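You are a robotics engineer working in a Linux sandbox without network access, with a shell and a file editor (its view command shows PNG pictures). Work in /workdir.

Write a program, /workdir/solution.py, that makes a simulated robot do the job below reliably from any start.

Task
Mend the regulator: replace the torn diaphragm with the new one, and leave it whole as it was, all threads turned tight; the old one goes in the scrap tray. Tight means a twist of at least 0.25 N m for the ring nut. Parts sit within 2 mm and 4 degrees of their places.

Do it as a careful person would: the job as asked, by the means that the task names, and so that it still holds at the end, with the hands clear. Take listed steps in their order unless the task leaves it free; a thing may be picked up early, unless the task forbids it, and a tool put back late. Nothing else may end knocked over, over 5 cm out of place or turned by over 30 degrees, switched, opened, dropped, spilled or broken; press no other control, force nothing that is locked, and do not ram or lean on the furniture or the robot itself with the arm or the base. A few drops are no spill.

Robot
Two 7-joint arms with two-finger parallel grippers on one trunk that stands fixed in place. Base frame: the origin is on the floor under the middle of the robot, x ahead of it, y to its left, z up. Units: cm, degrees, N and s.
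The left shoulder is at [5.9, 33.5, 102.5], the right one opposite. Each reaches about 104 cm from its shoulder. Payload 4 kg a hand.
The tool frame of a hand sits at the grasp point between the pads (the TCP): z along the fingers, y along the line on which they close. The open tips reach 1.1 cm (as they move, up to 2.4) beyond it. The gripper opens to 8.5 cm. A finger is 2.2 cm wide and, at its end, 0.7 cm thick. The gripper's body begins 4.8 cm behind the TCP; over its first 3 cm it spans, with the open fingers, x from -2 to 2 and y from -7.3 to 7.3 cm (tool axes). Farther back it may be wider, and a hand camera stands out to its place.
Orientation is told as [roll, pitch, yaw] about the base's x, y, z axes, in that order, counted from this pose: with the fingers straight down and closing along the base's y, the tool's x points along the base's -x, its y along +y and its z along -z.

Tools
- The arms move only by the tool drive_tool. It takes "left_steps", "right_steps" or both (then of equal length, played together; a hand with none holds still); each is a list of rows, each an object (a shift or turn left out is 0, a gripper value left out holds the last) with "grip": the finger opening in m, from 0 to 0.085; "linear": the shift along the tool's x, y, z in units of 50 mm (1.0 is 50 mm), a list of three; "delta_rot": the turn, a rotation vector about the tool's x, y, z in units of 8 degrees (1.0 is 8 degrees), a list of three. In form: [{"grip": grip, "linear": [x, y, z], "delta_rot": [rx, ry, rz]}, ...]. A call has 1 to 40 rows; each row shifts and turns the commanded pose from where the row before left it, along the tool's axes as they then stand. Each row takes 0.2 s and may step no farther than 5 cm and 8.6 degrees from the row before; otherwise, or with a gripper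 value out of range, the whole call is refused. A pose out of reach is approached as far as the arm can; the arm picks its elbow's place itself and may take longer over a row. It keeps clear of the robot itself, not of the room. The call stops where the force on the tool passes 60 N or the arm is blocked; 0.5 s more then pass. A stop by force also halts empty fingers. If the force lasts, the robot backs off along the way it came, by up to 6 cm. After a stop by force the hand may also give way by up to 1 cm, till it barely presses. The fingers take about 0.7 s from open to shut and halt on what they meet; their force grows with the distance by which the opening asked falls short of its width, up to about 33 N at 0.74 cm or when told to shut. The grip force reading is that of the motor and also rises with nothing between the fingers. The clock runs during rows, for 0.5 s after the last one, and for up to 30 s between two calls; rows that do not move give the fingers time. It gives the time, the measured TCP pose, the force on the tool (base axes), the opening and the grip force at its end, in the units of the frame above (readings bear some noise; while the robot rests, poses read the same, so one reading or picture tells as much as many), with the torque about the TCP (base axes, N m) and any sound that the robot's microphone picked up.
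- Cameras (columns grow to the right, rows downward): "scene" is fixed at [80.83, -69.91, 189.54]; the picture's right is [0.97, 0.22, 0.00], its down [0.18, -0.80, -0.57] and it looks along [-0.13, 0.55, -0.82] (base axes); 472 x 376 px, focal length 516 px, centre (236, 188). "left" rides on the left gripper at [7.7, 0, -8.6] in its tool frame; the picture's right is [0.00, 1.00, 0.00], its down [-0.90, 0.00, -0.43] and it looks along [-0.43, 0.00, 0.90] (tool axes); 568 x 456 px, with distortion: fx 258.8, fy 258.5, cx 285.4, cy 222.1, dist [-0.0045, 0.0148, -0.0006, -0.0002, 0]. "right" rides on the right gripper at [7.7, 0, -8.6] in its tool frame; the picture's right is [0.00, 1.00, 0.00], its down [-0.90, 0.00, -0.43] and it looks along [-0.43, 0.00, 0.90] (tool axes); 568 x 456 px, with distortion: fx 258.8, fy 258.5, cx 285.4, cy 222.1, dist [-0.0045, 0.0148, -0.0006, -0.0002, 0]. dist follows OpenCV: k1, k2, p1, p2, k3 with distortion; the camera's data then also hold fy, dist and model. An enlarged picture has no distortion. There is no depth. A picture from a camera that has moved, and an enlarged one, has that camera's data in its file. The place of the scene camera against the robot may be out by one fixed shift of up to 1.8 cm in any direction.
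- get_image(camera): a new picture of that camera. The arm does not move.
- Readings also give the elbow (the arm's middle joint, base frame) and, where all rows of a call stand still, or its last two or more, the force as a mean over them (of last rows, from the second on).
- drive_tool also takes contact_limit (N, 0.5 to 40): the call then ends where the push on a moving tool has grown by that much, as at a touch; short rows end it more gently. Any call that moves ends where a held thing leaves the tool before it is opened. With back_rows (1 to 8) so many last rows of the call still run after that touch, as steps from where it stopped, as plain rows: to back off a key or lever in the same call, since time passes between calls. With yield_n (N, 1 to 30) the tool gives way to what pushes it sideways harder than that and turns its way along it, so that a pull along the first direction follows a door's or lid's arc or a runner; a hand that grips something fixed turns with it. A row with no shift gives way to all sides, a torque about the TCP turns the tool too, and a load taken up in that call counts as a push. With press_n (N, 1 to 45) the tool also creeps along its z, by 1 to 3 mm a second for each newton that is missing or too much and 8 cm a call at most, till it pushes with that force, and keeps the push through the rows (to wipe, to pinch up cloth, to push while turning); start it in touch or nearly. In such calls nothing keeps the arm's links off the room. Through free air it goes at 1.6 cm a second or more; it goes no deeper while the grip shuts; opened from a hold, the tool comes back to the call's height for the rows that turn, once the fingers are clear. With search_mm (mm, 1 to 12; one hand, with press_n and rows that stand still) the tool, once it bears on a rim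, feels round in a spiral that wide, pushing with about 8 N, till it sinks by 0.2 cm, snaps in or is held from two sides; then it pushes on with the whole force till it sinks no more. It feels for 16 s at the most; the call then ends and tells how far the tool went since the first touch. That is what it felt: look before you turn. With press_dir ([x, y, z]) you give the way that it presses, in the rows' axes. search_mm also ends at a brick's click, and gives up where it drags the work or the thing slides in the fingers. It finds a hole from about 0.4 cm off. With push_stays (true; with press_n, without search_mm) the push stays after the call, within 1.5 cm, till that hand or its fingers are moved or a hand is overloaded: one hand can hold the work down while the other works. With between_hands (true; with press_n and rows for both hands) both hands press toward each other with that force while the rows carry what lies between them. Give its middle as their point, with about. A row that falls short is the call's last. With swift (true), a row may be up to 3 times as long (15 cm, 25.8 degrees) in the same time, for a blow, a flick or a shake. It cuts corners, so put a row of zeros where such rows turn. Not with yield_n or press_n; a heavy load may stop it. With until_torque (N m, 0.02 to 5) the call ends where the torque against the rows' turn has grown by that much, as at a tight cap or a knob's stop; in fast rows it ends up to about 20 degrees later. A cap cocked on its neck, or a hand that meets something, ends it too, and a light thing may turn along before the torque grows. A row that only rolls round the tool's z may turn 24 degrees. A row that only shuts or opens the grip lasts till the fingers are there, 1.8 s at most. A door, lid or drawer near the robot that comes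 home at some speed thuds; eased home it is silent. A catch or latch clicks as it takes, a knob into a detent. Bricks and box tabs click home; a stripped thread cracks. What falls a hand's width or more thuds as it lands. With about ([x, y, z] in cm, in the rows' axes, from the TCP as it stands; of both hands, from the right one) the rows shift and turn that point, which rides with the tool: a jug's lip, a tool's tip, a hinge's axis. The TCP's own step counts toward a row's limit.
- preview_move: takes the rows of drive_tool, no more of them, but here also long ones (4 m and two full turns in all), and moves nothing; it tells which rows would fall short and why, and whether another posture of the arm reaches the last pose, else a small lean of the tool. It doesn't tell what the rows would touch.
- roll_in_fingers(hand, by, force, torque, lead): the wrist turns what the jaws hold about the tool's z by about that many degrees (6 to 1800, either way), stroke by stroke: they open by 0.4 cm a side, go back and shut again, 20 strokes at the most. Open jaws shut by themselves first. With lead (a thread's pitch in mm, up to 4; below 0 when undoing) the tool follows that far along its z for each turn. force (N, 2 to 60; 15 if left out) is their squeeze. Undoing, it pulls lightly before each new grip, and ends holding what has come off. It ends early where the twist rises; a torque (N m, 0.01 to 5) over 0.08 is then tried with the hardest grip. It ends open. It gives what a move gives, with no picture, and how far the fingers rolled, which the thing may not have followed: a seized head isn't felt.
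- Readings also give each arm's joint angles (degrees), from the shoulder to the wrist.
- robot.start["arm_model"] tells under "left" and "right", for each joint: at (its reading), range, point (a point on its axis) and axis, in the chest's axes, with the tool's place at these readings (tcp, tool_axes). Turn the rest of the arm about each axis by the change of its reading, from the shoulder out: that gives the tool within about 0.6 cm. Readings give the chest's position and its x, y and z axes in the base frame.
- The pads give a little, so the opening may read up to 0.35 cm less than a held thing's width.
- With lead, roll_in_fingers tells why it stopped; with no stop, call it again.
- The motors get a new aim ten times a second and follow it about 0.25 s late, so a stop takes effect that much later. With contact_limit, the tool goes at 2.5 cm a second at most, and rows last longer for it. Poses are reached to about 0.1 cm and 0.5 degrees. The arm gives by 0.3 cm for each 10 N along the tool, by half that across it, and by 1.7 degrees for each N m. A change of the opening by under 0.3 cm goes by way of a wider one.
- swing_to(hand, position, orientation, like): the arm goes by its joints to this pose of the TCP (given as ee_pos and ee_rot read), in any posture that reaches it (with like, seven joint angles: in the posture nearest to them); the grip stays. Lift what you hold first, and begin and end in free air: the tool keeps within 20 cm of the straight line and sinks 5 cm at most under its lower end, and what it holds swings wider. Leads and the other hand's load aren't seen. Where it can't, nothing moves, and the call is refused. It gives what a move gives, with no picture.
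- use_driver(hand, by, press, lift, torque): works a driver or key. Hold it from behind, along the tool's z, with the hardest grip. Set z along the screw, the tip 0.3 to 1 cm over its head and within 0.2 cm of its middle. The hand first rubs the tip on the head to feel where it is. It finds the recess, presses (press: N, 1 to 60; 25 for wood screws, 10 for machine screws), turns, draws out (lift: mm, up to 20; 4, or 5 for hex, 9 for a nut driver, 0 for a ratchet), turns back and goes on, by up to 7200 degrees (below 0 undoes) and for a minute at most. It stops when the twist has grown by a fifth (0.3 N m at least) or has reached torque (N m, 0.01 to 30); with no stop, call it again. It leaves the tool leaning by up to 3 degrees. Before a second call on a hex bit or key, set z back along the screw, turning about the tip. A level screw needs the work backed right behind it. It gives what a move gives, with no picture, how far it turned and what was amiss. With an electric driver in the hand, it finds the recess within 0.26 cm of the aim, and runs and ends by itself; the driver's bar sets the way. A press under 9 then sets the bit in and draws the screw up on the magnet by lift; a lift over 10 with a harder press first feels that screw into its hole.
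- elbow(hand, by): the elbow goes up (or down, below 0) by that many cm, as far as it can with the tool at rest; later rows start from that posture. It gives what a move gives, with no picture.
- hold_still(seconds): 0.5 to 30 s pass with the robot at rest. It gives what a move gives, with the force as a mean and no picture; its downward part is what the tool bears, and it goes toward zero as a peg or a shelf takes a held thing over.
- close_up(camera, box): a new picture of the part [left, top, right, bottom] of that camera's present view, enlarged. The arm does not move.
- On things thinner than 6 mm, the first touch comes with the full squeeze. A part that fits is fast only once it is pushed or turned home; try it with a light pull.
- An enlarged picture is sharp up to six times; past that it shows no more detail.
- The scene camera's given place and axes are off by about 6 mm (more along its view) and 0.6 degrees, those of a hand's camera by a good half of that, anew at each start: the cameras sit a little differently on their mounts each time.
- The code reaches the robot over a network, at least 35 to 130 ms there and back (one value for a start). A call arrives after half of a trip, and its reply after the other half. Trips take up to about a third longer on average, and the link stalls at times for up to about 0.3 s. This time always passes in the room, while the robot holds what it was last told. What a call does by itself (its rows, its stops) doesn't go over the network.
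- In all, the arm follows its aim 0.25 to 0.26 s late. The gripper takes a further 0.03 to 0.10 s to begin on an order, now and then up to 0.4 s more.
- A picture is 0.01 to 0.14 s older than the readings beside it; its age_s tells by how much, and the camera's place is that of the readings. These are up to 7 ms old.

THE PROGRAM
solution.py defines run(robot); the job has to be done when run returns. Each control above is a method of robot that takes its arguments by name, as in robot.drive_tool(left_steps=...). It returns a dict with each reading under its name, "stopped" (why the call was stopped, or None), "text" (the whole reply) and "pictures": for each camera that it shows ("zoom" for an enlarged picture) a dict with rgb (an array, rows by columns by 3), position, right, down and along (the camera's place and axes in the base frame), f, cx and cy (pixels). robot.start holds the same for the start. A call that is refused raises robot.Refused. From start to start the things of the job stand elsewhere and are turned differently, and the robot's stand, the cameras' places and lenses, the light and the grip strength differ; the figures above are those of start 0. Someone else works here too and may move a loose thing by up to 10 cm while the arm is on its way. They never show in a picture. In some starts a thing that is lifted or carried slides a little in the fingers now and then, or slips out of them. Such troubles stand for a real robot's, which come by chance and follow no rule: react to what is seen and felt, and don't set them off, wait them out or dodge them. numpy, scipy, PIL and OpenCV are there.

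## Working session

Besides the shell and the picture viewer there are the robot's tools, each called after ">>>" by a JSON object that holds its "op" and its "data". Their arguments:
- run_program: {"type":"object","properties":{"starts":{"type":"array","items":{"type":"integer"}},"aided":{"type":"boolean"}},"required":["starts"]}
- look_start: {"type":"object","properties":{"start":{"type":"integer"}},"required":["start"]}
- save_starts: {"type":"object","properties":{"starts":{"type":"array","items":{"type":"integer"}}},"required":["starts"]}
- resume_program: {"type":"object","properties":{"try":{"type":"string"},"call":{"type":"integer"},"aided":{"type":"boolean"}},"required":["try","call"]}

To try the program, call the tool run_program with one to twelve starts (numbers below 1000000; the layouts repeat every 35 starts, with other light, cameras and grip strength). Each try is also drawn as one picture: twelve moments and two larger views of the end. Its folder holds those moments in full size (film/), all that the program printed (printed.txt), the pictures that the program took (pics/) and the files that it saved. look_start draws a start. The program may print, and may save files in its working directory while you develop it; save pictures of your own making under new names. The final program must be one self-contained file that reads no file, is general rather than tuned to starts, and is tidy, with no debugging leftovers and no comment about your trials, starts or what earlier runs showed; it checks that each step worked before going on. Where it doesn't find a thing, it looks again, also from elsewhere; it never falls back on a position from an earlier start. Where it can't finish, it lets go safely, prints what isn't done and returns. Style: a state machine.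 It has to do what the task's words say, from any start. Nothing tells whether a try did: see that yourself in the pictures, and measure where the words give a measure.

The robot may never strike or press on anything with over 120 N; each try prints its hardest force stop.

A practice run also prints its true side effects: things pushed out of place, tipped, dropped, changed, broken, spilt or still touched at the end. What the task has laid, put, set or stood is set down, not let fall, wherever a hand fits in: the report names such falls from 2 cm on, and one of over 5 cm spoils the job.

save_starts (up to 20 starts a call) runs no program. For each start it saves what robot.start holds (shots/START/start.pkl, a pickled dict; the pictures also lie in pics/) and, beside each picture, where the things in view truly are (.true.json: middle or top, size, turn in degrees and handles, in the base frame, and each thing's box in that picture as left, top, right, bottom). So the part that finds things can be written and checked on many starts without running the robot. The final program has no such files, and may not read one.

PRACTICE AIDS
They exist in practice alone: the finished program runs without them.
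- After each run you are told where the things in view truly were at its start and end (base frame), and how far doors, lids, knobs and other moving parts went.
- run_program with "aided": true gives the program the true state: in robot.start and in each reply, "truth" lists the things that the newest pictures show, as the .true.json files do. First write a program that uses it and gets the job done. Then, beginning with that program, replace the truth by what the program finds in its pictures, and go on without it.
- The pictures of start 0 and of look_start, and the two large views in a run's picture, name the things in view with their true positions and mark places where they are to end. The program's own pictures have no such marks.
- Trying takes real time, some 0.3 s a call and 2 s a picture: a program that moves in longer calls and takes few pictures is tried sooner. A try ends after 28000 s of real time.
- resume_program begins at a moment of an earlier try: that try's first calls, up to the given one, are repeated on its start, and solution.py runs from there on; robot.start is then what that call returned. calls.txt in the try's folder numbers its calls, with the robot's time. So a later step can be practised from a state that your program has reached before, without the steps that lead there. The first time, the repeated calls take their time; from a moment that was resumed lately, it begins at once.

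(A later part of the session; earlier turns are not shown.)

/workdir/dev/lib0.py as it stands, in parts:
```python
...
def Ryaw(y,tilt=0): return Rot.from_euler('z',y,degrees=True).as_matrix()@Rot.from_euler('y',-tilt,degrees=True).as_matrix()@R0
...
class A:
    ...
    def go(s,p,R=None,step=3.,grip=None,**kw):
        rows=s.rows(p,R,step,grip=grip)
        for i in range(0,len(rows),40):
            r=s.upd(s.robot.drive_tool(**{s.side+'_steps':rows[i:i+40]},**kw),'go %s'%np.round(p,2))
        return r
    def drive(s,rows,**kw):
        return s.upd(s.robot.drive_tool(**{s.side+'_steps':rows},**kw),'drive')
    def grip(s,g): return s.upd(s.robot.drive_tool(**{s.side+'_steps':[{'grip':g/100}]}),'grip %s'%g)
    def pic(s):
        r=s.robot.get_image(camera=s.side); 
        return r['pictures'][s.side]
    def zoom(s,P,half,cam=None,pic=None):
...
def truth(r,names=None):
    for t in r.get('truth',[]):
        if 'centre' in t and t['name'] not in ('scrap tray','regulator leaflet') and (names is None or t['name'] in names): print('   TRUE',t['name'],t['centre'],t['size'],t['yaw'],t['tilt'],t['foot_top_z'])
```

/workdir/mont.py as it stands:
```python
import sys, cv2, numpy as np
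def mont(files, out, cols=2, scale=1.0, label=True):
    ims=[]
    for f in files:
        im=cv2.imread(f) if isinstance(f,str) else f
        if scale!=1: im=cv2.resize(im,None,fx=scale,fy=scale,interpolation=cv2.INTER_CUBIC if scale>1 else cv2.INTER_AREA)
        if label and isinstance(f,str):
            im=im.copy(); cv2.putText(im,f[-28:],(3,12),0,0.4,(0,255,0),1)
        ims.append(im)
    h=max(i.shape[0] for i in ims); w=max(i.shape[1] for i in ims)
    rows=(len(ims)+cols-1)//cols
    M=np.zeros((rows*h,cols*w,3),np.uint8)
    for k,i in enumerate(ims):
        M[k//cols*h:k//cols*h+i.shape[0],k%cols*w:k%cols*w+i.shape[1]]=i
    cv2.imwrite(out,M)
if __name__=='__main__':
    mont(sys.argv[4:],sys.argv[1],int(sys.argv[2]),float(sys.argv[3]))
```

>>> {"op": "resume_program", "data": {"try": "004_start0", "call": 22, "aided": true}}

```text
start 0: the program ran to its end; ended at 142 s after 21 calls; force stops 0; side effects: reg nut is still touched; picture: runs/005_start0/film.png
truly, at the start (base frame, cm): diaphragm middle [64.0, 6.0, 75.1], turned -63.0 degrees; bonnet middle [57.3, -2.1, 82.3], turned -45.0 degrees; ring nut middle [57.3, -2.1, 80.2], turned -45.0 degrees; scrap tray top [74.4, -18.2, 74.4], turned -59.0 degrees; scrap tray middle [74.4, -18.2, 75.2], turned -59.0 degrees
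truly, at the end (base frame, cm): diaphragm middle [64.0, 6.0, 75.1], turned -63.0 degrees; bonnet middle [57.3, -2.1, 82.3], turned -44.0 degrees; ring nut middle [57.3, -2.2, 81.3], turned 50.0 degrees; scrap tray top [74.4, -18.2, 74.4], turned -59.0 degrees; scrap tray middle [74.4, -18.2, 75.2], turned -59.0 degrees; regulator leaflet middle [87.8, 9.3, 87.3], turned -34.0 degrees
grip 0 t 126.1 p [57.25, -2.11, 81.7] r [-0.4, 0.6, -134.0] F [0.3, -0.8, -0.6] T [-0.01, 0.0, 0.04] gap 5.65 32.4 stop None mF [0.13, -0.09, 0.04]
drive t 127.5 p [57.25, -2.11, 81.7] r [-0.4, 0.6, -134.0] F [-0.1, -0.1, -1.6] T [0.0, -0.09, 0.01] gap 5.65 32.5 stop None mF [0.59, -0.47, -1.98]
   TRUE ring nut [57.3, -2.1, 80.8] [5.7, 5.7, 1.6] -46.0 0 [80.0, 81.6]
drive t 129.3 p [57.25, -2.11, 81.71] r [-0.4, 0.6, -134.0] F [0.4, -0.8, -5.1] T [-0.04, 0.03, 0.03] gap 5.65 32.6 stop None mF [0.75, -0.53, -4.84]
   TRUE ring nut [57.3, -2.1, 80.8] [5.7, 5.7, 1.6] -46.0 0 [80.0, 81.6]
drive t 130.8 p [57.25, -2.11, 81.71] r [-0.4, 0.6, -134.0] F [-0.5, 0.1, -8.2] T [0.01, 0.02, -0.06] gap 5.65 32.6 stop None mF [0.61, -0.76, -7.59]
   TRUE ring nut [57.3, -2.1, 80.8] [5.7, 5.7, 1.6] -46.0 0 [80.0, 81.6]
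drive t 132.3 p [57.25, -2.11, 81.71] r [-0.4, 0.6, -134.0] F [0.6, -0.6, -10.3] T [-0.04, -0.03, -0.03] gap 5.65 32.6 stop None mF [0.33, -0.8, -10.49]
   TRUE ring nut [57.3, -2.1, 80.8] [5.7, 5.7, 1.6] -46.0 0 [80.0, 81.6]
drive t 133.9 p [57.31, -2.11, 82.12] r [0.1, 0.6, -117.9] F [-0.2, 0.3, -1.6] T [0.0, -0.04, 0.0] gap 5.65 32.5 stop None mF [0.02, 0.17, -1.11]
   TRUE ring nut [57.3, -2.1, 81.2] [5.7, 5.7, 1.6] -29.0 0 [80.4, 82.1]
drive t 135.4 p [57.24, -2.09, 82.12] r [-0.1, 0.8, -102.2] F [0.3, 0.4, -2.2] T [0.03, 0.02, -0.05] gap 5.65 33.1 stop None mF [-0.02, 0.0, -0.95]
   TRUE ring nut [57.2, -2.1, 81.3] [5.7, 5.7, 1.6] -14.0 0 [80.5, 82.1]
drive t 136.9 p [57.24, -2.17, 82.14] r [0.0, 0.7, -86.1] F [0.0, -0.2, -1.9] T [-0.03, 0.0, -0.03] gap 5.65 32.3 stop None mF [-0.16, 0.42, -1.25]
   TRUE ring nut [57.3, -2.2, 81.3] [5.7, 5.7, 1.6] 2.0 0 [80.4, 82.1]
drive t 138.5 p [57.25, -2.17, 82.13] r [0.6, 0.6, -70.1] F [0.3, 1.3, -1.0] T [-0.03, -0.02, 0.02] gap 5.65 32.9 stop None mF [-0.05, 0.33, -1.3]
   TRUE ring nut [57.3, -2.2, 81.3] [5.7, 5.7, 1.6] 18.0 1 [80.4, 82.1]
drive t 140.0 p [57.27, -2.12, 82.06] r [0.6, 0.7, -54.3] F [0.0, -0.6, -2.0] T [-0.06, 0.0, -0.04] gap 5.65 32.4 stop None mF [-0.01, 0.24, -1.28]
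   TRUE ring nut [57.3, -2.1, 81.2] [5.7, 5.7, 1.6] 34.0 1 [80.4, 82.1]
drive t 141.6 p [57.32, -2.16, 82.15] r [0.5, 0.3, -38.2] F [1.3, 0.1, -1.7] T [0.01, 0.0, 0.03] gap 5.65 32.7 stop None mF [-0.01, 0.08, -1.12]
   TRUE ring nut [57.3, -2.2, 81.3] [5.7, 5.7, 1.6] 50.0 1 [80.4, 82.1]
```

```bash
cd /workdir; cat runs/005_start0/printed.txt | head -16
```

```text
grip 0 t 126.1 p [57.25, -2.11, 81.7] r [-0.4, 0.6, -134.0] F [0.3, -0.8, -0.6] T [-0.01, 0.0, 0.04] gap 5.65 32.4 stop None mF [0.13, -0.09, 0.04]
drive t 127.5 p [57.25, -2.11, 81.7] r [-0.4, 0.6, -134.0] F [-0.1, -0.1, -1.6] T [0.0, -0.09, 0.01] gap 5.65 32.5 stop None mF [0.59, -0.47, -1.98]
   TRUE ring nut [57.3, -2.1, 80.8] [5.7, 5.7, 1.6] -46.0 0 [80.0, 81.6]
drive t 129.3 p [57.25, -2.11, 81.71] r [-0.4, 0.6, -134.0] F [0.4, -0.8, -5.1] T [-0.04, 0.03, 0.03] gap 5.65 32.6 stop None mF [0.75, -0.53, -4.84]
   TRUE ring nut [57.3, -2.1, 80.8] [5.7, 5.7, 1.6] -46.0 0 [80.0, 81.6]
drive t 130.8 p [57.25, -2.11, 81.71] r [-0.4, 0.6, -134.0] F [-0.5, 0.1, -8.2] T [0.01, 0.02, -0.06] gap 5.65 32.6 stop None mF [0.61, -0.76, -7.59]
   TRUE ring nut [57.3, -2.1, 80.8] [5.7, 5.7, 1.6] -46.0 0 [80.0, 81.6]
drive t 132.3 p [57.25, -2.11, 81.71] r [-0.4, 0.6, -134.0] F [0.6, -0.6, -10.3] T [-0.04, -0.03, -0.03] gap 5.65 32.6 stop None mF [0.33, -0.8, -10.49]
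   TRUE ring nut [57.3, -2.1, 80.8] [5.7, 5.7, 1.6] -46.0 0 [80.0, 81.6]
drive t 133.9 p [57.31, -2.11, 82.12] r [0.1, 0.6, -117.9] F [-0.2, 0.3, -1.6] T [0.0, -0.04, 0.0] gap 5.65 32.5 stop None mF [0.02, 0.17, -1.11]
   TRUE ring nut [57.3, -2.1, 81.2] [5.7, 5.7, 1.6] -29.0 0 [80.4, 82.1]
drive t 135.4 p [57.24, -2.09, 82.12] r [-0.1, 0.8, -102.2] F [0.3, 0.4, -2.2] T [0.03, 0.02, -0.05] gap 5.65 33.1 stop None mF [-0.02, 0.0, -0.95]
   TRUE ring nut [57.2, -2.1, 81.3] [5.7, 5.7, 1.6] -14.0 0 [80.5, 82.1]
drive t 136.9 p [57.24, -2.17, 82.14] r [0.0, 0.7, -86.1] F [0.0, -0.2, -1.9] T [-0.03, 0.0, -0.03] gap 5.65 32.3 stop None mF [-0.16, 0.42, -1.25]
   TRUE ring nut [57.3, -2.2, 81.3] [5.7, 5.7, 1.6] 2.0 0 [80.4, 82.1]
drive t 138.5 p [57.25, -2.17, 82.13] r [0.6, 0.6, -70.1] F [0.3, 1.3, -1.0] T [-0.03, -0.02, 0.02] gap 5.65 32.9 stop None mF [-0.05, 0.33, -1.3]
```

```bash
cd /workdir; cat > dev/e1.py <<'EOF'
def run(robot):
    a=A(robot,'left')
    C=np.array([57.3,-2.1,0])
    a.go(C+[0,0,88],Ryaw(0),step=1)
    a.pic(); a.zoom(a.p+[0,0,-1],4)
    N=C+[-9,9,0]
    a.go(N+[0,0,88],Ryaw(0))
    a.go(N+[0,0,77.5],Ryaw(0))
    a.go(N+[0,0,75],Ryaw(0),step=0.5,contact_limit=4)
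    a.grip(7.5)
    a.go(N+[0,0,88],Ryaw(0)); a.zoom(N+[0,0,75],4)
    a.go(C+[0,0,90],Ryaw(45)); a.zoom(C+[0,0,81],4)
    truth(robot.get_image(camera='left'))
    a.go(C+[0,0,83.5],Ryaw(45),grip=5)
    a.grip(0)
    a.go(C+[0,0,90],Ryaw(45),step=1)
    truth(robot.get_image(camera='left'));  a.zoom(C+[0,0,81],4)
    B=C+[-5,15,0]
    a.go(B+[0,0,90],Ryaw(45))
    a.go(B+[0,0,79],Ryaw(45))
    a.go(B+[0,0,76],Ryaw(45),step=0.5,contact_limit=4)
    a.grip(5)
    a.go(B+[0,0,88],Ryaw(45),grip=8.5); a.zoom(B+[0,0,76],4)
    a.go(C+[0,0,88],Ryaw(45)); a.zoom(C+[0,0,81],3)
    truth(robot.get_image(camera='left'))
    a.go(C+[-4,-4,84],Ryaw(45,25)); a.zoom(C+[0,0,81],3)
    a.go(C+[0,0,88],Ryaw(45))
    a.zoom(C+[0,0,81],6,'scene')
EOF
cat dev/lib0.py dev/e1.py > solution.py; tail -3 runs/005_start0/calls.txt
```

```text
41 140.1 s get_image
42 141.6 s drive_tool
43 141.7 s get_image
```

>>> {"op": "resume_program", "data": {"try": "005_start0", "call": 42, "aided": true}}

```text
start 0: the program ran to its end; ended at 166 s after 31 calls; force stops 0; side effects: none; picture: runs/006_start0/film.png
truly, at the start (base frame, cm): diaphragm middle [64.0, 6.0, 75.1], turned -63.0 degrees; bonnet middle [57.3, -2.1, 82.3], turned -45.0 degrees; ring nut middle [57.3, -2.1, 80.2], turned -45.0 degrees; scrap tray top [74.4, -18.2, 74.4], turned -59.0 degrees; scrap tray middle [74.4, -18.2, 75.2], turned -59.0 degrees
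truly, at the end (base frame, cm): diaphragm middle [64.0, 6.0, 75.1], turned -63.0 degrees; bonnet middle [57.3, -2.2, 82.3], turned -44.0 degrees; ring nut middle [57.3, -2.1, 80.8], turned 69.0 degrees; scrap tray top [74.4, -18.2, 74.4], turned -59.0 degrees; scrap tray middle [74.4, -18.2, 75.2], turned -59.0 degrees; regulator leaflet middle [87.8, 9.3, 87.3], turned -34.0 degrees
[80.0, 81.6]
go [52.3 12.9 90. ] t 157.6 p [51.03, 4.54, 88.65] r [-0.2, 0.0, 14.7] F [1.4, -0.2, 0.6] T [0.02, 0.0, 0.02] gap 0.01 27.0 stop None mF None
      ['left hand out of reach, approached as far as the arm can: row 1 (row 1: joint 6, 7 at its end (1 is at the shoulder); short by 1.9 cm and 7.0 degrees)']
go [52.3 12.9 79. ] t 158.4 p [51.03, 4.6, 88.54] r [-0.2, 0.0, 14.7] F [0.2, -0.5, 1.0] T [0.01, 0.0, 0.02] gap 0.01 26.8 stop None mF None
      ['left hand out of reach, approached as far as the arm can: row 1 (row 1: joint 6, 7 at its end (1 is at the shoulder); short by 2.5 cm and 6.0 degrees)']
go [52.3 12.9 76. ] t 159.4 p [50.97, 4.91, 88.1] r [-0.2, -0.1, 15.5] F [-0.6, -0.7, 1.3] T [0.01, -0.02, 0.0] gap 0.01 26.8 stop None mF None
      ['left hand out of reach, approached as far as the arm can: row 2 (row 2: joint 6, 7 at its end (1 is at the shoulder); short by 0.4 cm and 1.0 degrees)']
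grip 5 t 161.1 p [50.98, 4.91, 88.1] r [-0.2, -0.1, 15.5] F [0.2, -0.8, -0.8] T [-0.02, 0.0, -0.03] gap 5.0 0.1 stop None mF [-0.38, -0.02, -0.02]
go [52.3 12.9 88. ] t 162.4 p [50.99, 5.29, 88.1] r [-0.7, 0.0, 16.3] F [0.5, 0.1, -0.3] T [0.0, 0.03, -0.01] gap 8.54 0.1 stop None mF None
      ['left hand out of reach, approached as far as the arm can: row 1 (row 1: joint 6, 7 at its end (1 is at the shoulder); short by 1.7 cm and 7.0 degrees)']
go [57.3 -2.1 88. ] t 163.3 p [50.99, 5.3, 88.09] r [-0.7, 0.0, 16.3] F [0.3, -0.3, -0.7] T [0.02, 0.0, -0.01] gap 8.54 0.1 stop None mF None
      ['left hand out of reach, approached as far as the arm can: row 1 (row 1: joint 6, 7 at its end (1 is at the shoulder); short by 2.5 cm and 7.0 degrees)']
   TRUE diaphragm [64.0, 6.0, 75.1] [4.2, 4.2, 2.3] -63.0 0 [74.0, 76.3]
   TRUE bonnet [57.3, -2.2, 82.3] [4.2, 4.2, 4.7] -44.0 0 [79.9, 84.6]
   TRUE ring nut [57.3, -2.1, 80.8] [5.7, 5.7, 1.6] 69.0 0 [80.0, 81.6]
go [53.3 -6.1 84. ] t 164.4 p [50.99, 5.3, 88.09] r [-0.7, 0.0, 16.3] F [-0.6, 0.5, 0.2] T [0.0, -0.03, -0.02] gap 8.54 0.1 stop None mF None
      ['left hand out of reach, approached as far as the arm can: row 1 (row 1: joint 6, 7 at its end (1 is at the shoulder); short by 2.4 cm and 8.0 degrees)']
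go [57.3 -2.1 88. ] t 165.3 p [50.99, 5.3, 88.09] r [-0.7, 0.0, 16.3] F [-0.2, -0.3, -0.5] T [-0.01, 0.02, -0.03] gap 8.54 0.0 stop None mF None
      ['left hand out of reach, approached as far as the arm can: row 1 (row 1: joint 6, 7 at its end (1 is at the shoulder); short by 2.4 cm and 7.0 degrees)']
```

```bash
cd /workdir; cat runs/006_start0/printed.txt | head -20;  python3 mont.py tmp/a.png 3 1 $(ls runs/006_start0/pics/*zoom.png | tail -9)
```

```text
go [57.3 -2.1 88. ] t 143.8 p [57.45, -1.75, 87.45] r [-0.3, -0.2, -2.9] F [-0.1, 0.0, 0.6] T [-0.01, -0.02, 0.0] gap 0.0 26.7 stop stopped in row 6 (left hand): the held thing left the tool; the commanded pose is now the measured one mF None
      ['left hand out of reach, approached as far as the arm can: row 6 (row 6: joint 7 at its end (1 is at the shoulder); short by 0.5 cm and 3.0 degrees)', 'stopped in row 6 (left hand): the held thing left the tool; the commanded pose is now the measured one']
go [48.3  6.9 88. ] t 145.8 p [48.38, 6.97, 88.03] r [0.2, -0.2, -0.2] F [0.1, -0.4, -0.4] T [0.0, -0.01, 0.02] gap 0.0 26.4 stop None mF None
go [48.3  6.9 77.5] t 147.2 p [48.3, 6.9, 77.47] r [0.0, 0.2, 0.3] F [0.3, 0.3, -0.3] T [0.01, -0.01, -0.01] gap 0.0 27.0 stop None mF None
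go [48.3  6.9 75. ] t 148.7 p [48.22, 6.86, 76.39] r [0.0, 0.1, -0.1] F [-0.1, 0.1, 0.4] T [-0.04, 0.0, -0.02] gap 0.0 26.2 stop stopped in row 4 (left hand): the force on the tool changed by as much as was asked; the commanded pose now lies on the row's line, as far along as the tool got mF None
      ["stopped in row 4 (left hand): the force on the tool changed by as much as was asked; the commanded pose now lies on the row's line, as far along as the tool got"]
grip 7.5 t 150.1 p [48.23, 6.84, 76.41] r [-0.1, 0.1, -0.1] F [-0.3, -0.4, -0.6] T [-0.01, 0.03, -0.02] gap 7.56 0.0 stop None mF [0.07, 0.06, 0.19]
go [48.3  6.9 88. ] t 151.5 p [48.37, 6.94, 88.0] r [-0.1, 0.0, -0.1] F [0.4, 0.4, -0.1] T [-0.04, 0.0, 0.0] gap 7.56 0.0 stop None mF None
go [57.3 -2.1 90. ] t 153.0 p [51.15, 4.12, 88.64] r [0.2, -0.2, 14.0] F [-0.4, 0.0, 0.3] T [0.0, -0.04, 0.0] gap 7.56 0.0 stop None mF None
      ['left hand out of reach, approached as far as the arm can: row 2 (row 2: joint 6, 7 at its end (1 is at the shoulder); short by 0.3 cm and 1.0 degrees)']
   TRUE diaphragm [64.0, 6.0, 75.1] [4.2, 4.2, 2.3] -63.0 0 [74.0, 76.3]
   TRUE bonnet [57.3, -2.2, 82.3] [4.2, 4.2, 4.7] -44.0 0 [79.9, 84.6]
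   TRUE ring nut [57.3, -2.1, 80.8] [5.7, 5.7, 1.6] 69.0 0 [80.0, 81.6]
go [57.3 -2.1 83.5] t 154.6 p [51.0, 4.13, 88.55] r [0.1, 0.0, 13.9] F [-0.9, 0.8, -1.4] T [-0.01, 0.01, -0.01] gap 5.09 0.0 stop None mF None
      ['left hand out of reach, approached as far as the arm can: row 1 (row 1: joint 6, 7 at its end (1 is at the shoulder); short by 2.5 cm and 8.0 degrees)']
grip 0 t 155.8 p [51.0, 4.12, 88.57] r [0.0, 0.0, 13.9] F [-0.1, -0.3, 0.1] T [-0.02, 0.04, 0.0] gap 0.01 26.4 stop None mF [0.08, -0.05, -0.03]
go [57.3 -2.1 90. ] t 156.6 p [51.0, 4.12, 88.57] r [0.0, 0.0, 13.9] F [-0.5, 0.3, 1.3] T [0.01, 0.0, 0.04] gap 0.01 26.5 stop None mF None
      ['left hand out of reach, approached as far as the arm can: row 1 (row 1: joint 6, 7 at its end (1 is at the shoulder); short by 1.0 cm and 3.0 degrees)']
   TRUE diaphragm [64.0, 6.0, 75.1] [4.2, 4.2, 2.3] -63.0 0 [74.0, 76.3]
   TRUE bonnet [57.3, -2.2, 82.3] [4.2, 4.2, 4.7] -44.0 0 [79.9, 84.6]
```

View /workdir/tmp/a.png

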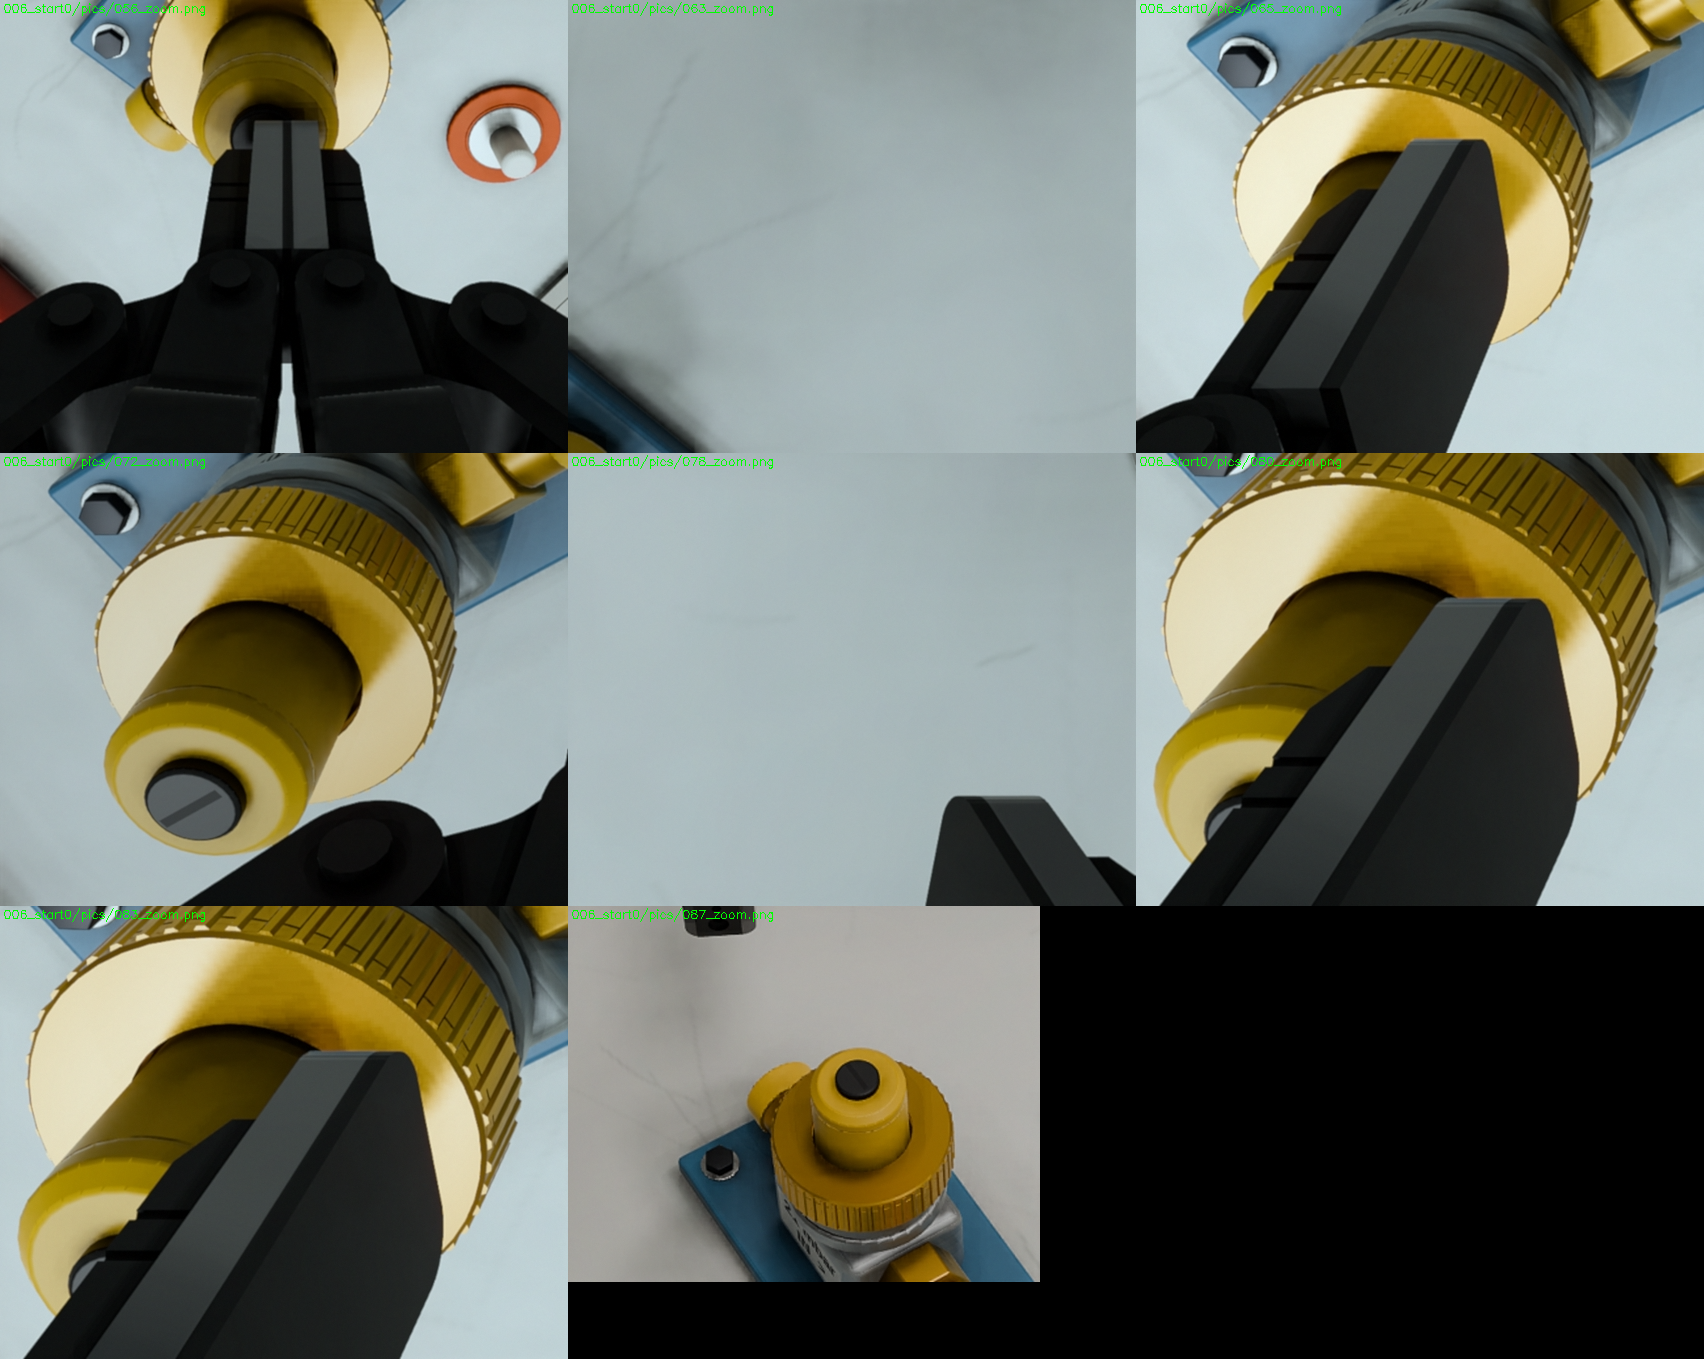

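```bash
cd /workdir; cat > dev/e1.py <<'EOF'
def run(robot):
    a=A(robot,'left')
    C=np.array([57.3,-2.1,0])
    print(a.last['left_joint angles'])
    for z in (83,84,85,86,87,88):
        a.go(C+[0,0,z],Ryaw(-38),step=1)
        truth(robot.get_image(camera='left'),['ring nut','bonnet'])
    a.zoom(a.p+[0,0,-1],4)
EOF
cat dev/lib0.py dev/e1.py > solution.py
```

```text
(no output)
```

>>> {"op": "resume_program", "data": {"try": "005_start0", "call": 42, "aided": true}}

```text
start 0: the program ran to its end; ended at 148 s after 13 calls; force stops 0; side effects: reg bonnet is still touched; picture: runs/007_start0/film.png
truly, at the start (base frame, cm): diaphragm middle [64.0, 6.0, 75.1], turned -63.0 degrees; bonnet middle [57.3, -2.1, 82.3], turned -45.0 degrees; ring nut middle [57.3, -2.1, 80.2], turned -45.0 degrees; scrap tray top [74.4, -18.2, 74.4], turned -59.0 degrees; scrap tray middle [74.4, -18.2, 75.2], turned -59.0 degrees
truly, at the end (base frame, cm): diaphragm middle [64.0, 6.0, 75.1], turned -63.0 degrees; bonnet middle [57.4, -2.1, 84.7], turned -44.0 degrees; ring nut middle [57.4, -2.1, 82.6], turned 48.0 degrees; torn diaphragm middle [57.3, -2.1, 80.7], turned -45.0 degrees; scrap tray top [74.4, -18.2, 74.4], turned -59.0 degrees; scrap tray middle [74.4, -18.2, 75.2], turned -59.0 degrees; regulator leaflet middle [87.8, 9.3, 87.3], turned -34.0 degrees
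[49.6, 57.4, 34.9, 62.7, -30.3, 68.7, -158.7]
go [57.3 -2.1 83. ] t 142.2 p [57.35, -2.11, 83.07] r [0.1, 0.0, -37.7] F [0.1, 0.3, -0.7] T [-0.04, 0.0, 0.0] gap 5.69 32.1 stop None mF None
   TRUE bonnet [57.3, -2.1, 82.3] [4.2, 4.2, 4.7] -44.0 0 [79.9, 84.6]
   TRUE ring nut [57.4, -2.1, 82.2] [5.7, 5.7, 1.6] 51.0 1 [81.4, 83.1]
go [57.3 -2.1 84. ] t 143.2 p [57.28, -2.07, 83.92] r [0.1, -0.1, -38.2] F [-0.1, 0.2, -1.8] T [-0.02, 0.0, 0.0] gap 5.69 32.8 stop None mF None
   TRUE bonnet [57.3, -2.1, 82.3] [4.2, 4.2, 4.7] -44.0 0 [79.9, 84.6]
   TRUE ring nut [57.3, -2.1, 83.1] [5.7, 5.7, 1.6] 50.0 1 [82.2, 83.9]
go [57.3 -2.1 85. ] t 144.3 p [57.31, -2.07, 85.09] r [0.2, -0.1, -38.2] F [-0.3, 0.1, -0.8] T [-0.03, 0.01, 0.02] gap 5.74 0.0 stop None mF None
   TRUE bonnet [57.3, -2.1, 82.3] [4.2, 4.2, 4.7] -44.0 0 [79.9, 84.6]
   TRUE ring nut [57.3, -2.1, 80.8] [5.7, 5.7, 1.6] 48.0 0 [80.0, 81.6]
go [57.3 -2.1 86. ] t 145.5 p [57.25, -2.12, 85.94] r [-0.3, 0.1, -37.8] F [-1.1, 0.4, 2.7] T [0.01, 0.07, -0.03] gap 2.96 32.8 stop stopped in row 1 (left hand): the held thing left the tool; the commanded pose is now the measured one mF None
      ['stopped in row 1 (left hand): the held thing left the tool; the commanded pose is now the measured one']
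   TRUE bonnet [57.3, -2.2, 82.3] [4.2, 4.2, 4.7] -44.0 0 [79.9, 84.6]
   TRUE ring nut [57.3, -2.1, 80.8] [5.7, 5.7, 1.6] 48.0 0 [80.0, 81.6]
go [57.3 -2.1 87. ] t 146.6 p [57.32, -2.06, 86.54] r [-0.1, 0.0, -37.8] F [0.3, -0.7, -5.3] T [-0.06, 0.06, -0.05] gap 2.96 32.9 stop None mF None
   TRUE bonnet [57.4, -2.1, 83.0] [4.2, 4.2, 4.7] -44.0 0 [80.7, 85.4]
   TRUE ring nut [57.3, -2.1, 81.0] [5.7, 5.7, 1.6] 48.0 0 [80.2, 81.8]
go [57.3 -2.1 88. ] t 147.7 p [57.39, -2.09, 88.36] r [0.1, -0.1, -38.3] F [-0.3, -0.4, -2.2] T [-0.01, 0.01, 0.02] gap 2.96 32.3 stop None mF None
   TRUE bonnet [57.4, -2.1, 84.7] [4.2, 4.2, 4.7] -44.0 0 [82.3, 87.0]
   TRUE ring nut [57.4, -2.1, 82.6] [5.7, 5.7, 1.6] 48.0 0 [81.8, 83.4]
```

```bash
cd /workdir; cat runs/007_start0/printed.txt | head -5
```

```text
[49.6, 57.4, 34.9, 62.7, -30.3, 68.7, -158.7]
go [57.3 -2.1 83. ] t 142.2 p [57.35, -2.11, 83.07] r [0.1, 0.0, -37.7] F [0.1, 0.3, -0.7] T [-0.04, 0.0, 0.0] gap 5.69 32.1 stop None mF None
   TRUE bonnet [57.3, -2.1, 82.3] [4.2, 4.2, 4.7] -44.0 0 [79.9, 84.6]
   TRUE ring nut [57.4, -2.1, 82.2] [5.7, 5.7, 1.6] 51.0 1 [81.4, 83.1]
go [57.3 -2.1 84. ] t 143.2 p [57.28, -2.07, 83.92] r [0.1, -0.1, -38.2] F [-0.1, 0.2, -1.8] T [-0.02, 0.0, 0.0] gap 5.69 32.8 stop None mF None
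```

```bash
cd /workdir; cat > dev/e1.py <<'EOF'
def run(robot):
    a=A(robot,'left')
    C=np.array([57.3,-2.1,0])
    a.go(C+[0,0,92],Ryaw(-38),step=1)
    a.zoom(C+[0,0,83],6,'scene'); a.zoom(C+[0,0,82],4)
    truth(robot.get_image(camera='left'))
    B=C+[-9,9,0]
    a.go(B+[0,0,92],Ryaw(-60))
    a.go(B+[0,0,83],Ryaw(-60))
    a.go(B+[0,0,78],Ryaw(-60),step=0.5,contact_limit=6)
    truth(robot.get_image(camera='left'))
    a.grip(6)
    a.go(B+[0,0,90],Ryaw(-60),grip=8.5); a.zoom(B+[0,0,76],4)
    a.go(C+[0,0,88],Ryaw(-135)); a.zoom(C+[0,0,81],3)
    truth(robot.get_image(camera='left'))
    a.go(C+[0,0,88],Ryaw(-225));
    a.go(C+[0,0,88],Ryaw(-315));
    a.go(C+[-2,-2,85],Ryaw(45,20)); a.zoom(C+[0,0,81],3)
    a.go(C+[0,0,88],Ryaw(45))
    a.go(C+[5,5,88],Ryaw(45)); a.zoom(C+[0,0,81],3)
EOF
cat dev/lib0.py dev/e1.py > solution.py; tail -2 runs/007_start0/calls.txt
```

```text
54 147.8 s get_image
55 148.0 s close_up
```

>>> {"op": "resume_program", "data": {"try": "007_start0", "call": 54, "aided": true}}

```text
start 0: the program ran to its end; ended at 171 s after 22 calls; force stops 0; side effects: none; picture: runs/008_start0/film.png
truly, at the start (base frame, cm): diaphragm middle [64.0, 6.0, 75.1], turned -63.0 degrees; bonnet middle [57.3, -2.1, 82.3], turned -45.0 degrees; ring nut middle [57.3, -2.1, 80.2], turned -45.0 degrees; scrap tray top [74.4, -18.2, 74.4], turned -59.0 degrees; scrap tray middle [74.4, -18.2, 75.2], turned -59.0 degrees
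truly, at the end (base frame, cm): diaphragm middle [64.0, 6.0, 75.1], turned -63.0 degrees; spring middle [57.3, -2.1, 81.8], turned -45.0 degrees; bonnet middle [48.5, 6.9, 76.4], turned -67.0 degrees; ring nut middle [48.4, 6.9, 74.8], turned 26.0 degrees; torn diaphragm middle [57.3, -2.1, 80.7], turned -45.0 degrees; scrap tray top [74.4, -18.2, 74.4], turned -59.0 degrees; regulator leaflet middle [87.8, 9.3, 87.3], turned -34.0 degrees; scrap tray middle [74.4, -18.2, 75.2], turned -59.0 degrees
 None
go [48.3  6.9 83. ] t 152.9 p [48.39, 7.03, 83.07] r [0.2, 0.0, -60.0] F [0.6, 0.2, -1.4] T [-0.01, 0.0, -0.02] gap 2.96 32.7 stop None mF None
go [48.3  6.9 78. ] t 155.2 p [48.44, 6.9, 80.07] r [0.2, 0.0, -60.0] F [0.1, 0.7, -0.3] T [-0.05, 0.0, 0.0] gap 2.96 32.8 stop stopped in row 9 (left hand): the force on the tool changed by as much as was asked; the commanded pose now lies on the row's line, as far along as the tool got mF None
      ["stopped in row 9 (left hand): the force on the tool changed by as much as was asked; the commanded pose now lies on the row's line, as far along as the tool got"]
   TRUE diaphragm [64.0, 6.0, 75.1] [4.2, 4.2, 2.3] -63.0 0 [74.0, 76.3]
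   TRUE spring [57.3, -2.1, 81.8] [2.0, 2.0, 3.4] -45.0 0 [80.1, 83.5]
   TRUE bonnet [48.5, 6.9, 76.4] [4.2, 4.2, 4.7] -66.0 0 [74.0, 78.8]
   TRUE ring nut [48.4, 6.9, 74.8] [5.7, 5.7, 1.6] 26.0 0 [74.0, 75.6]
   TRUE torn diaphragm [57.3, -2.1, 80.7] [4.2, 4.2, 2.3] -45.0 0 [79.5, 81.8]
grip 6 t 156.4 p [48.43, 6.91, 80.08] r [0.2, 0.0, -60.0] F [-0.6, 0.4, 0.5] T [-0.02, -0.01, 0.01] gap 6.04 0.0 stop None mF [0.04, -0.09, 0.18]
go [48.3  6.9 90. ] t 158.0 p [48.38, 6.9, 89.95] r [-0.3, 0.1, -60.0] F [0.0, 0.1, 0.1] T [-0.02, -0.02, 0.0] gap 8.52 0.0 stop None mF None
go [57.3 -2.1 88. ] t 160.7 p [57.2, -2.17, 87.99] r [-0.2, -0.1, -135.0] F [-0.1, -0.2, 0.7] T [0.09, -0.06, 0.02] gap 8.52 0.0 stop None mF None
   TRUE diaphragm [64.0, 6.0, 75.1] [4.2, 4.2, 2.3] -63.0 0 [74.0, 76.3]
   TRUE spring [57.3, -2.1, 81.8] [2.0, 2.0, 3.4] -45.0 0 [80.1, 83.5]
   TRUE bonnet [48.5, 6.9, 76.4] [4.2, 4.2, 4.7] -67.0 0 [74.0, 78.7]
   TRUE ring nut [48.4, 6.9, 74.8] [5.7, 5.7, 1.6] 26.0 0 [74.0, 75.6]
   TRUE torn diaphragm [57.3, -2.1, 80.7] [4.2, 4.2, 2.3] -45.0 0 [79.5, 81.8]
go [57.3 -2.1 88. ] t 163.9 p [57.31, -1.93, 87.93] r [-0.3, 0.1, 135.3] F [0.4, 0.2, 0.0] T [-0.01, -0.02, -0.01] gap 8.52 0.2 stop None mF None
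go [57.3 -2.1 88. ] t 167.1 p [57.37, -2.16, 88.18] r [-0.2, 0.2, 44.6] F [0.1, -0.2, 0.1] T [0.06, -0.05, 0.0] gap 8.52 0.0 stop None mF None
go [55.3 -4.1 85. ] t 168.3 p [55.33, -4.06, 85.04] r [0.1, -19.9, 45.2] F [-0.4, 1.0, 0.1] T [-0.04, 0.01, 0.0] gap 8.52 0.0 stop None mF None
go [57.3 -2.1 88. ] t 169.7 p [57.21, -2.19, 87.96] r [0.0, 0.1, 44.8] F [-1.5, 0.2, -1.0] T [-0.01, 0.0, -0.02] gap 8.52 0.2 stop None mF None
go [62.3  2.9 88. ] t 170.9 p [62.34, 3.03, 87.97] r [0.0, 0.2, 44.9] F [0.0, 0.6, 1.3] T [0.02, -0.03, -0.03] gap 8.52 0.2 stop None mF None
```

```bash
cd /workdir; cat runs/008_start0/printed.txt | head -14;  python3 mont.py tmp/a.png 3 1 $(ls runs/008_start0/pics/*zoom.png | tail -9)
```

```text
go [57.3 -2.1 92. ] t 149.2 p [57.28, -2.12, 91.99] r [0.2, 0.0, -37.8] F [0.2, 0.3, -1.3] T [-0.04, 0.01, 0.0] gap 2.96 32.4 stop None mF None
   TRUE diaphragm [64.0, 6.0, 75.1] [4.2, 4.2, 2.3] -63.0 0 [74.0, 76.3]
   TRUE spring [57.3, -2.1, 81.8] [2.0, 2.0, 3.4] -45.0 0 [80.1, 83.5]
   TRUE bonnet [57.3, -2.2, 88.3] [4.2, 4.2, 4.7] -44.0 0 [85.9, 90.7]
   TRUE ring nut [57.2, -2.2, 86.2] [5.7, 5.7, 1.6] 48.0 0 [85.4, 87.1]
   TRUE torn diaphragm [57.3, -2.1, 80.7] [4.2, 4.2, 2.3] -45.0 0 [79.5, 81.8]
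go [48.3  6.9 92. ] t 151.5 p [48.16, 6.78, 91.99] r [-0.2, -0.1, -60.2] F [0.0, 0.1, -2.2] T [-0.01, 0.01, 0.0] gap 2.96 33.1 stop None mF None
go [48.3  6.9 83. ] t 152.9 p [48.39, 7.03, 83.07] r [0.2, 0.0, -60.0] F [0.6, 0.2, -1.4] T [-0.01, 0.0, -0.02] gap 2.96 32.7 stop None mF None
go [48.3  6.9 78. ] t 155.2 p [48.44, 6.9, 80.07] r [0.2, 0.0, -60.0] F [0.1, 0.7, -0.3] T [-0.05, 0.0, 0.0] gap 2.96 32.8 stop stopped in row 9 (left hand): the force on the tool changed by as much as was asked; the commanded pose now lies on the row's line, as far along as the tool got mF None
      ["stopped in row 9 (left hand): the force on the tool changed by as much as was asked; the commanded pose now lies on the row's line, as far along as the tool got"]
   TRUE diaphragm [64.0, 6.0, 75.1] [4.2, 4.2, 2.3] -63.0 0 [74.0, 76.3]
   TRUE spring [57.3, -2.1, 81.8] [2.0, 2.0, 3.4] -45.0 0 [80.1, 83.5]
   TRUE bonnet [48.5, 6.9, 76.4] [4.2, 4.2, 4.7] -66.0 0 [74.0, 78.8]
   TRUE ring nut [48.4, 6.9, 74.8] [5.7, 5.7, 1.6] 26.0 0 [74.0, 75.6]
```

View /workdir/tmp/a.png

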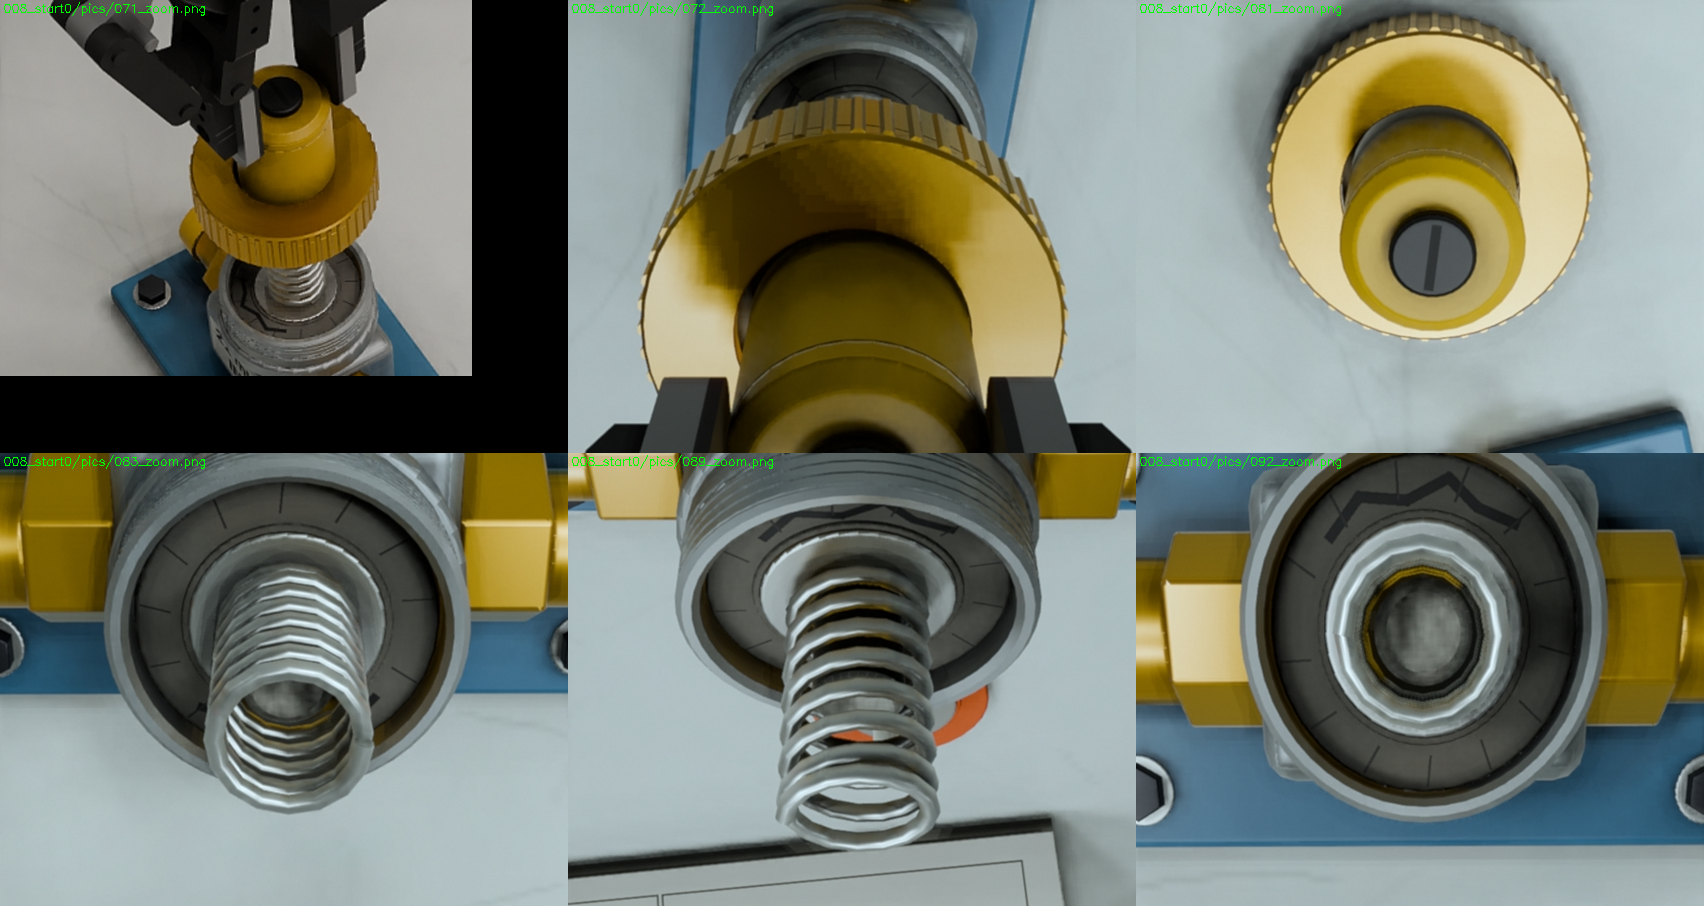

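```bash
cd /workdir; cat > dev/e1.py <<'EOF'
def run(robot):
    a=A(robot,'left')
    C=np.array([57.3,-2.1,0]); Y=Ryaw(45)
    def T(n=None): truth(robot.get_image(camera='left'),n)
    a.go(C+[0,0,88],Y,grip=4)
    a.go(C+[0,0,83.8],Y)
    a.grip(0); a.zoom(C+[0,0,82],3)
    for i in range(4): a.drive([{'linear':[0,0,-0.02]},{},{},{}])
    a.go(C+[0,0,87],Y,step=1); T(['spring','torn diaphragm']); a.zoom(C+[0,0,84],3)
    S=C+[-10,0,0]
    a.go(S+[0,0,87],Y)
    a.go(S+[0,0,78.7],Y)
    a.go(S+[0,0,77],Y,step=0.3,contact_limit=3); T(['spring'])
    a.grip(4); 
    a.go(S+[0,0,87],Y); T(['spring']); a.zoom(S+[0,0,75.5],3)
    a.go(C+[0,0,87],Y,grip=2.6); a.zoom(C+[0,0,80.5],3)
    a.go(C+[0,0,83.1],Y,step=1,contact_limit=5)
    a.grip(0); a.zoom(C+[0,0,80.5],3)
    for i in range(4): a.drive([{'linear':[0,0,-0.02]},{},{},{}])
    a.go(C+[0,0,87],Y,step=1); T(['torn diaphragm']); a.zoom(C+[0,0,84],3)
    D=np.array([66,-11,0])
    a.go(D+[0,0,87],Y)
    a.go(D+[0,0,78.2],Y)
    a.go(D+[0,0,77],Y,step=0.3,contact_limit=3); T(['torn diaphragm'])
    a.grip(4)
    a.go(D+[0,0,87],Y,grip=8.5); a.zoom(D+[0,0,75],3)
    a.go(C+[0,0,87],Y); a.zoom(C+[0,0,80],3)
    a.go(C+[-2,-2,85],Ryaw(45,25)); a.zoom(C+[0,0,80],3)
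    a.go(C+[0,0,87],Y,grip=0)
    a.go(C+[-1.6,1.6,83.6],Y)
    a.go(C+[-1.6,1.6,82],Y,step=0.3,contact_limit=3)
    a.go(C+[0,0,87],Y,grip=3)
EOF
cat dev/lib0.py dev/e1.py > solution.py; tail -2 runs/008_start0/calls.txt
```

```text
75 170.9 s drive_tool
76 171.0 s close_up
```

>>> {"op": "resume_program", "data": {"try": "008_start0", "call": 76, "aided": true}}

```text
start 0: the program ran to its end; ended at 221 s after 46 calls; force stops 0; side effects: none; picture: runs/009_start0/film.png
truly, at the start (base frame, cm): diaphragm middle [64.0, 6.0, 75.1], turned -63.0 degrees; bonnet middle [57.3, -2.1, 82.3], turned -45.0 degrees; ring nut middle [57.3, -2.1, 80.2], turned -45.0 degrees; scrap tray top [74.4, -18.2, 74.4], turned -59.0 degrees; scrap tray middle [74.4, -18.2, 75.2], turned -59.0 degrees
truly, at the end (base frame, cm): diaphragm middle [64.0, 6.0, 75.1], turned -63.0 degrees; spring middle [47.4, -2.0, 75.7], turned -46.0 degrees; bonnet middle [48.5, 6.9, 76.4], turned -67.0 degrees; ring nut middle [48.4, 6.9, 74.8], turned 26.0 degrees; torn diaphragm middle [65.4, -10.4, 75.1], turned -45.0 degrees; scrap tray top [74.4, -18.2, 74.4], turned -59.0 degrees; scrap tray middle [74.4, -18.2, 75.2], turned -59.0 degrees; regulator leaflet middle [87.8, 9.3, 87.3], turned -34.0 degrees
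F None
      ['left hand out of reach, approached as far as the arm can: row 5 (row 5: joint 4 at its end (1 is at the shoulder); short by 2.3 cm and 0.0 degrees)']
go [ 66.  -11.   78.2] t 205.1 p [64.92, -10.06, 82.5] r [-0.6, -0.3, 44.8] F [0.8, 0.7, 0.7] T [0.02, -0.01, -0.03] gap 1.19 32.7 stop None mF None
      ['left hand out of reach, approached as far as the arm can: row 3 (row 3: joint 4 at its end (1 is at the shoulder); short by 2.3 cm and 1.0 degrees)']
go [ 66 -11  77] t 208.7 p [65.32, -10.41, 79.63] r [-0.8, 0.0, 45.3] F [1.0, 0.2, -0.1] T [0.0, -0.01, -0.01] gap 1.19 32.8 stop None mF None
      ['left hand out of reach, approached as far as the arm can: row 11 (row 11: joint 4 at its end (1 is at the shoulder); short by 0.4 cm and 1.0 degrees)']
   TRUE torn diaphragm [65.4, -10.4, 77.2] [4.2, 4.2, 2.3] -45.0 1 [76.1, 78.4]
grip 4 t 210.2 p [65.32, -10.41, 79.64] r [-0.8, 0.0, 45.3] F [0.2, 0.2, -0.1] T [0.03, -0.01, 0.01] gap 4.06 0.0 stop None mF [0.14, -0.07, -0.12]
go [ 66 -11  87] t 211.4 p [65.31, -10.41, 80.89] r [-1.1, -0.2, 44.9] F [0.2, 1.8, 0.3] T [0.03, -0.03, -0.01] gap 8.48 0.0 stop None mF None
      ['left hand out of reach, approached as far as the arm can: row 1 (row 1: joint 4 at its end (1 is at the shoulder); short by 1.3 cm and 1.0 degrees)']
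go [57.3 -2.1 87. ] t 213.7 p [57.34, -2.05, 87.07] r [-0.3, 0.4, 44.9] F [0.5, 0.2, 0.7] T [-0.01, -0.01, -0.03] gap 8.48 0.0 stop None mF None
go [55.3 -4.1 85. ] t 215.2 p [55.29, -4.07, 84.91] r [0.5, -25.2, 45.2] F [-0.3, 0.8, -0.4] T [-0.02, -0.05, -0.04] gap 8.48 0.1 stop None mF None
go [57.3 -2.1 87. ] t 216.9 p [57.24, -2.11, 86.94] r [0.0, 0.2, 44.7] F [0.4, 0.2, 0.5] T [-0.04, 0.01, 0.0] gap 0.0 25.1 stop None mF None
go [55.7 -0.5 83.6] t 218.1 p [55.7, -0.53, 83.67] r [-0.1, -0.3, 45.3] F [-0.4, -0.4, 0.2] T [0.0, 0.0, -0.01] gap 0.0 25.6 stop None mF None
go [55.7 -0.5 82. ] t 219.8 p [55.67, -0.54, 82.78] r [0.0, -0.2, 44.8] F [-0.2, -0.1, 0.3] T [-0.02, -0.01, -0.01] gap 0.0 25.0 stop stopped in row 5 (left hand): the force on the tool changed by as much as was asked; the commanded pose now lies on the row's line, as far along as the tool got mF None
      ["stopped in row 5 (left hand): the force on the tool changed by as much as was asked; the commanded pose now lies on the row's line, as far along as the tool got"]
go [57.3 -2.1 87. ] t 220.8 p [57.34, -2.03, 87.03] r [0.1, 0.1, 45.3] F [0.5, -0.3, -0.6] T [0.02, -0.01, -0.01] gap 2.98 0.1 stop None mF None
```

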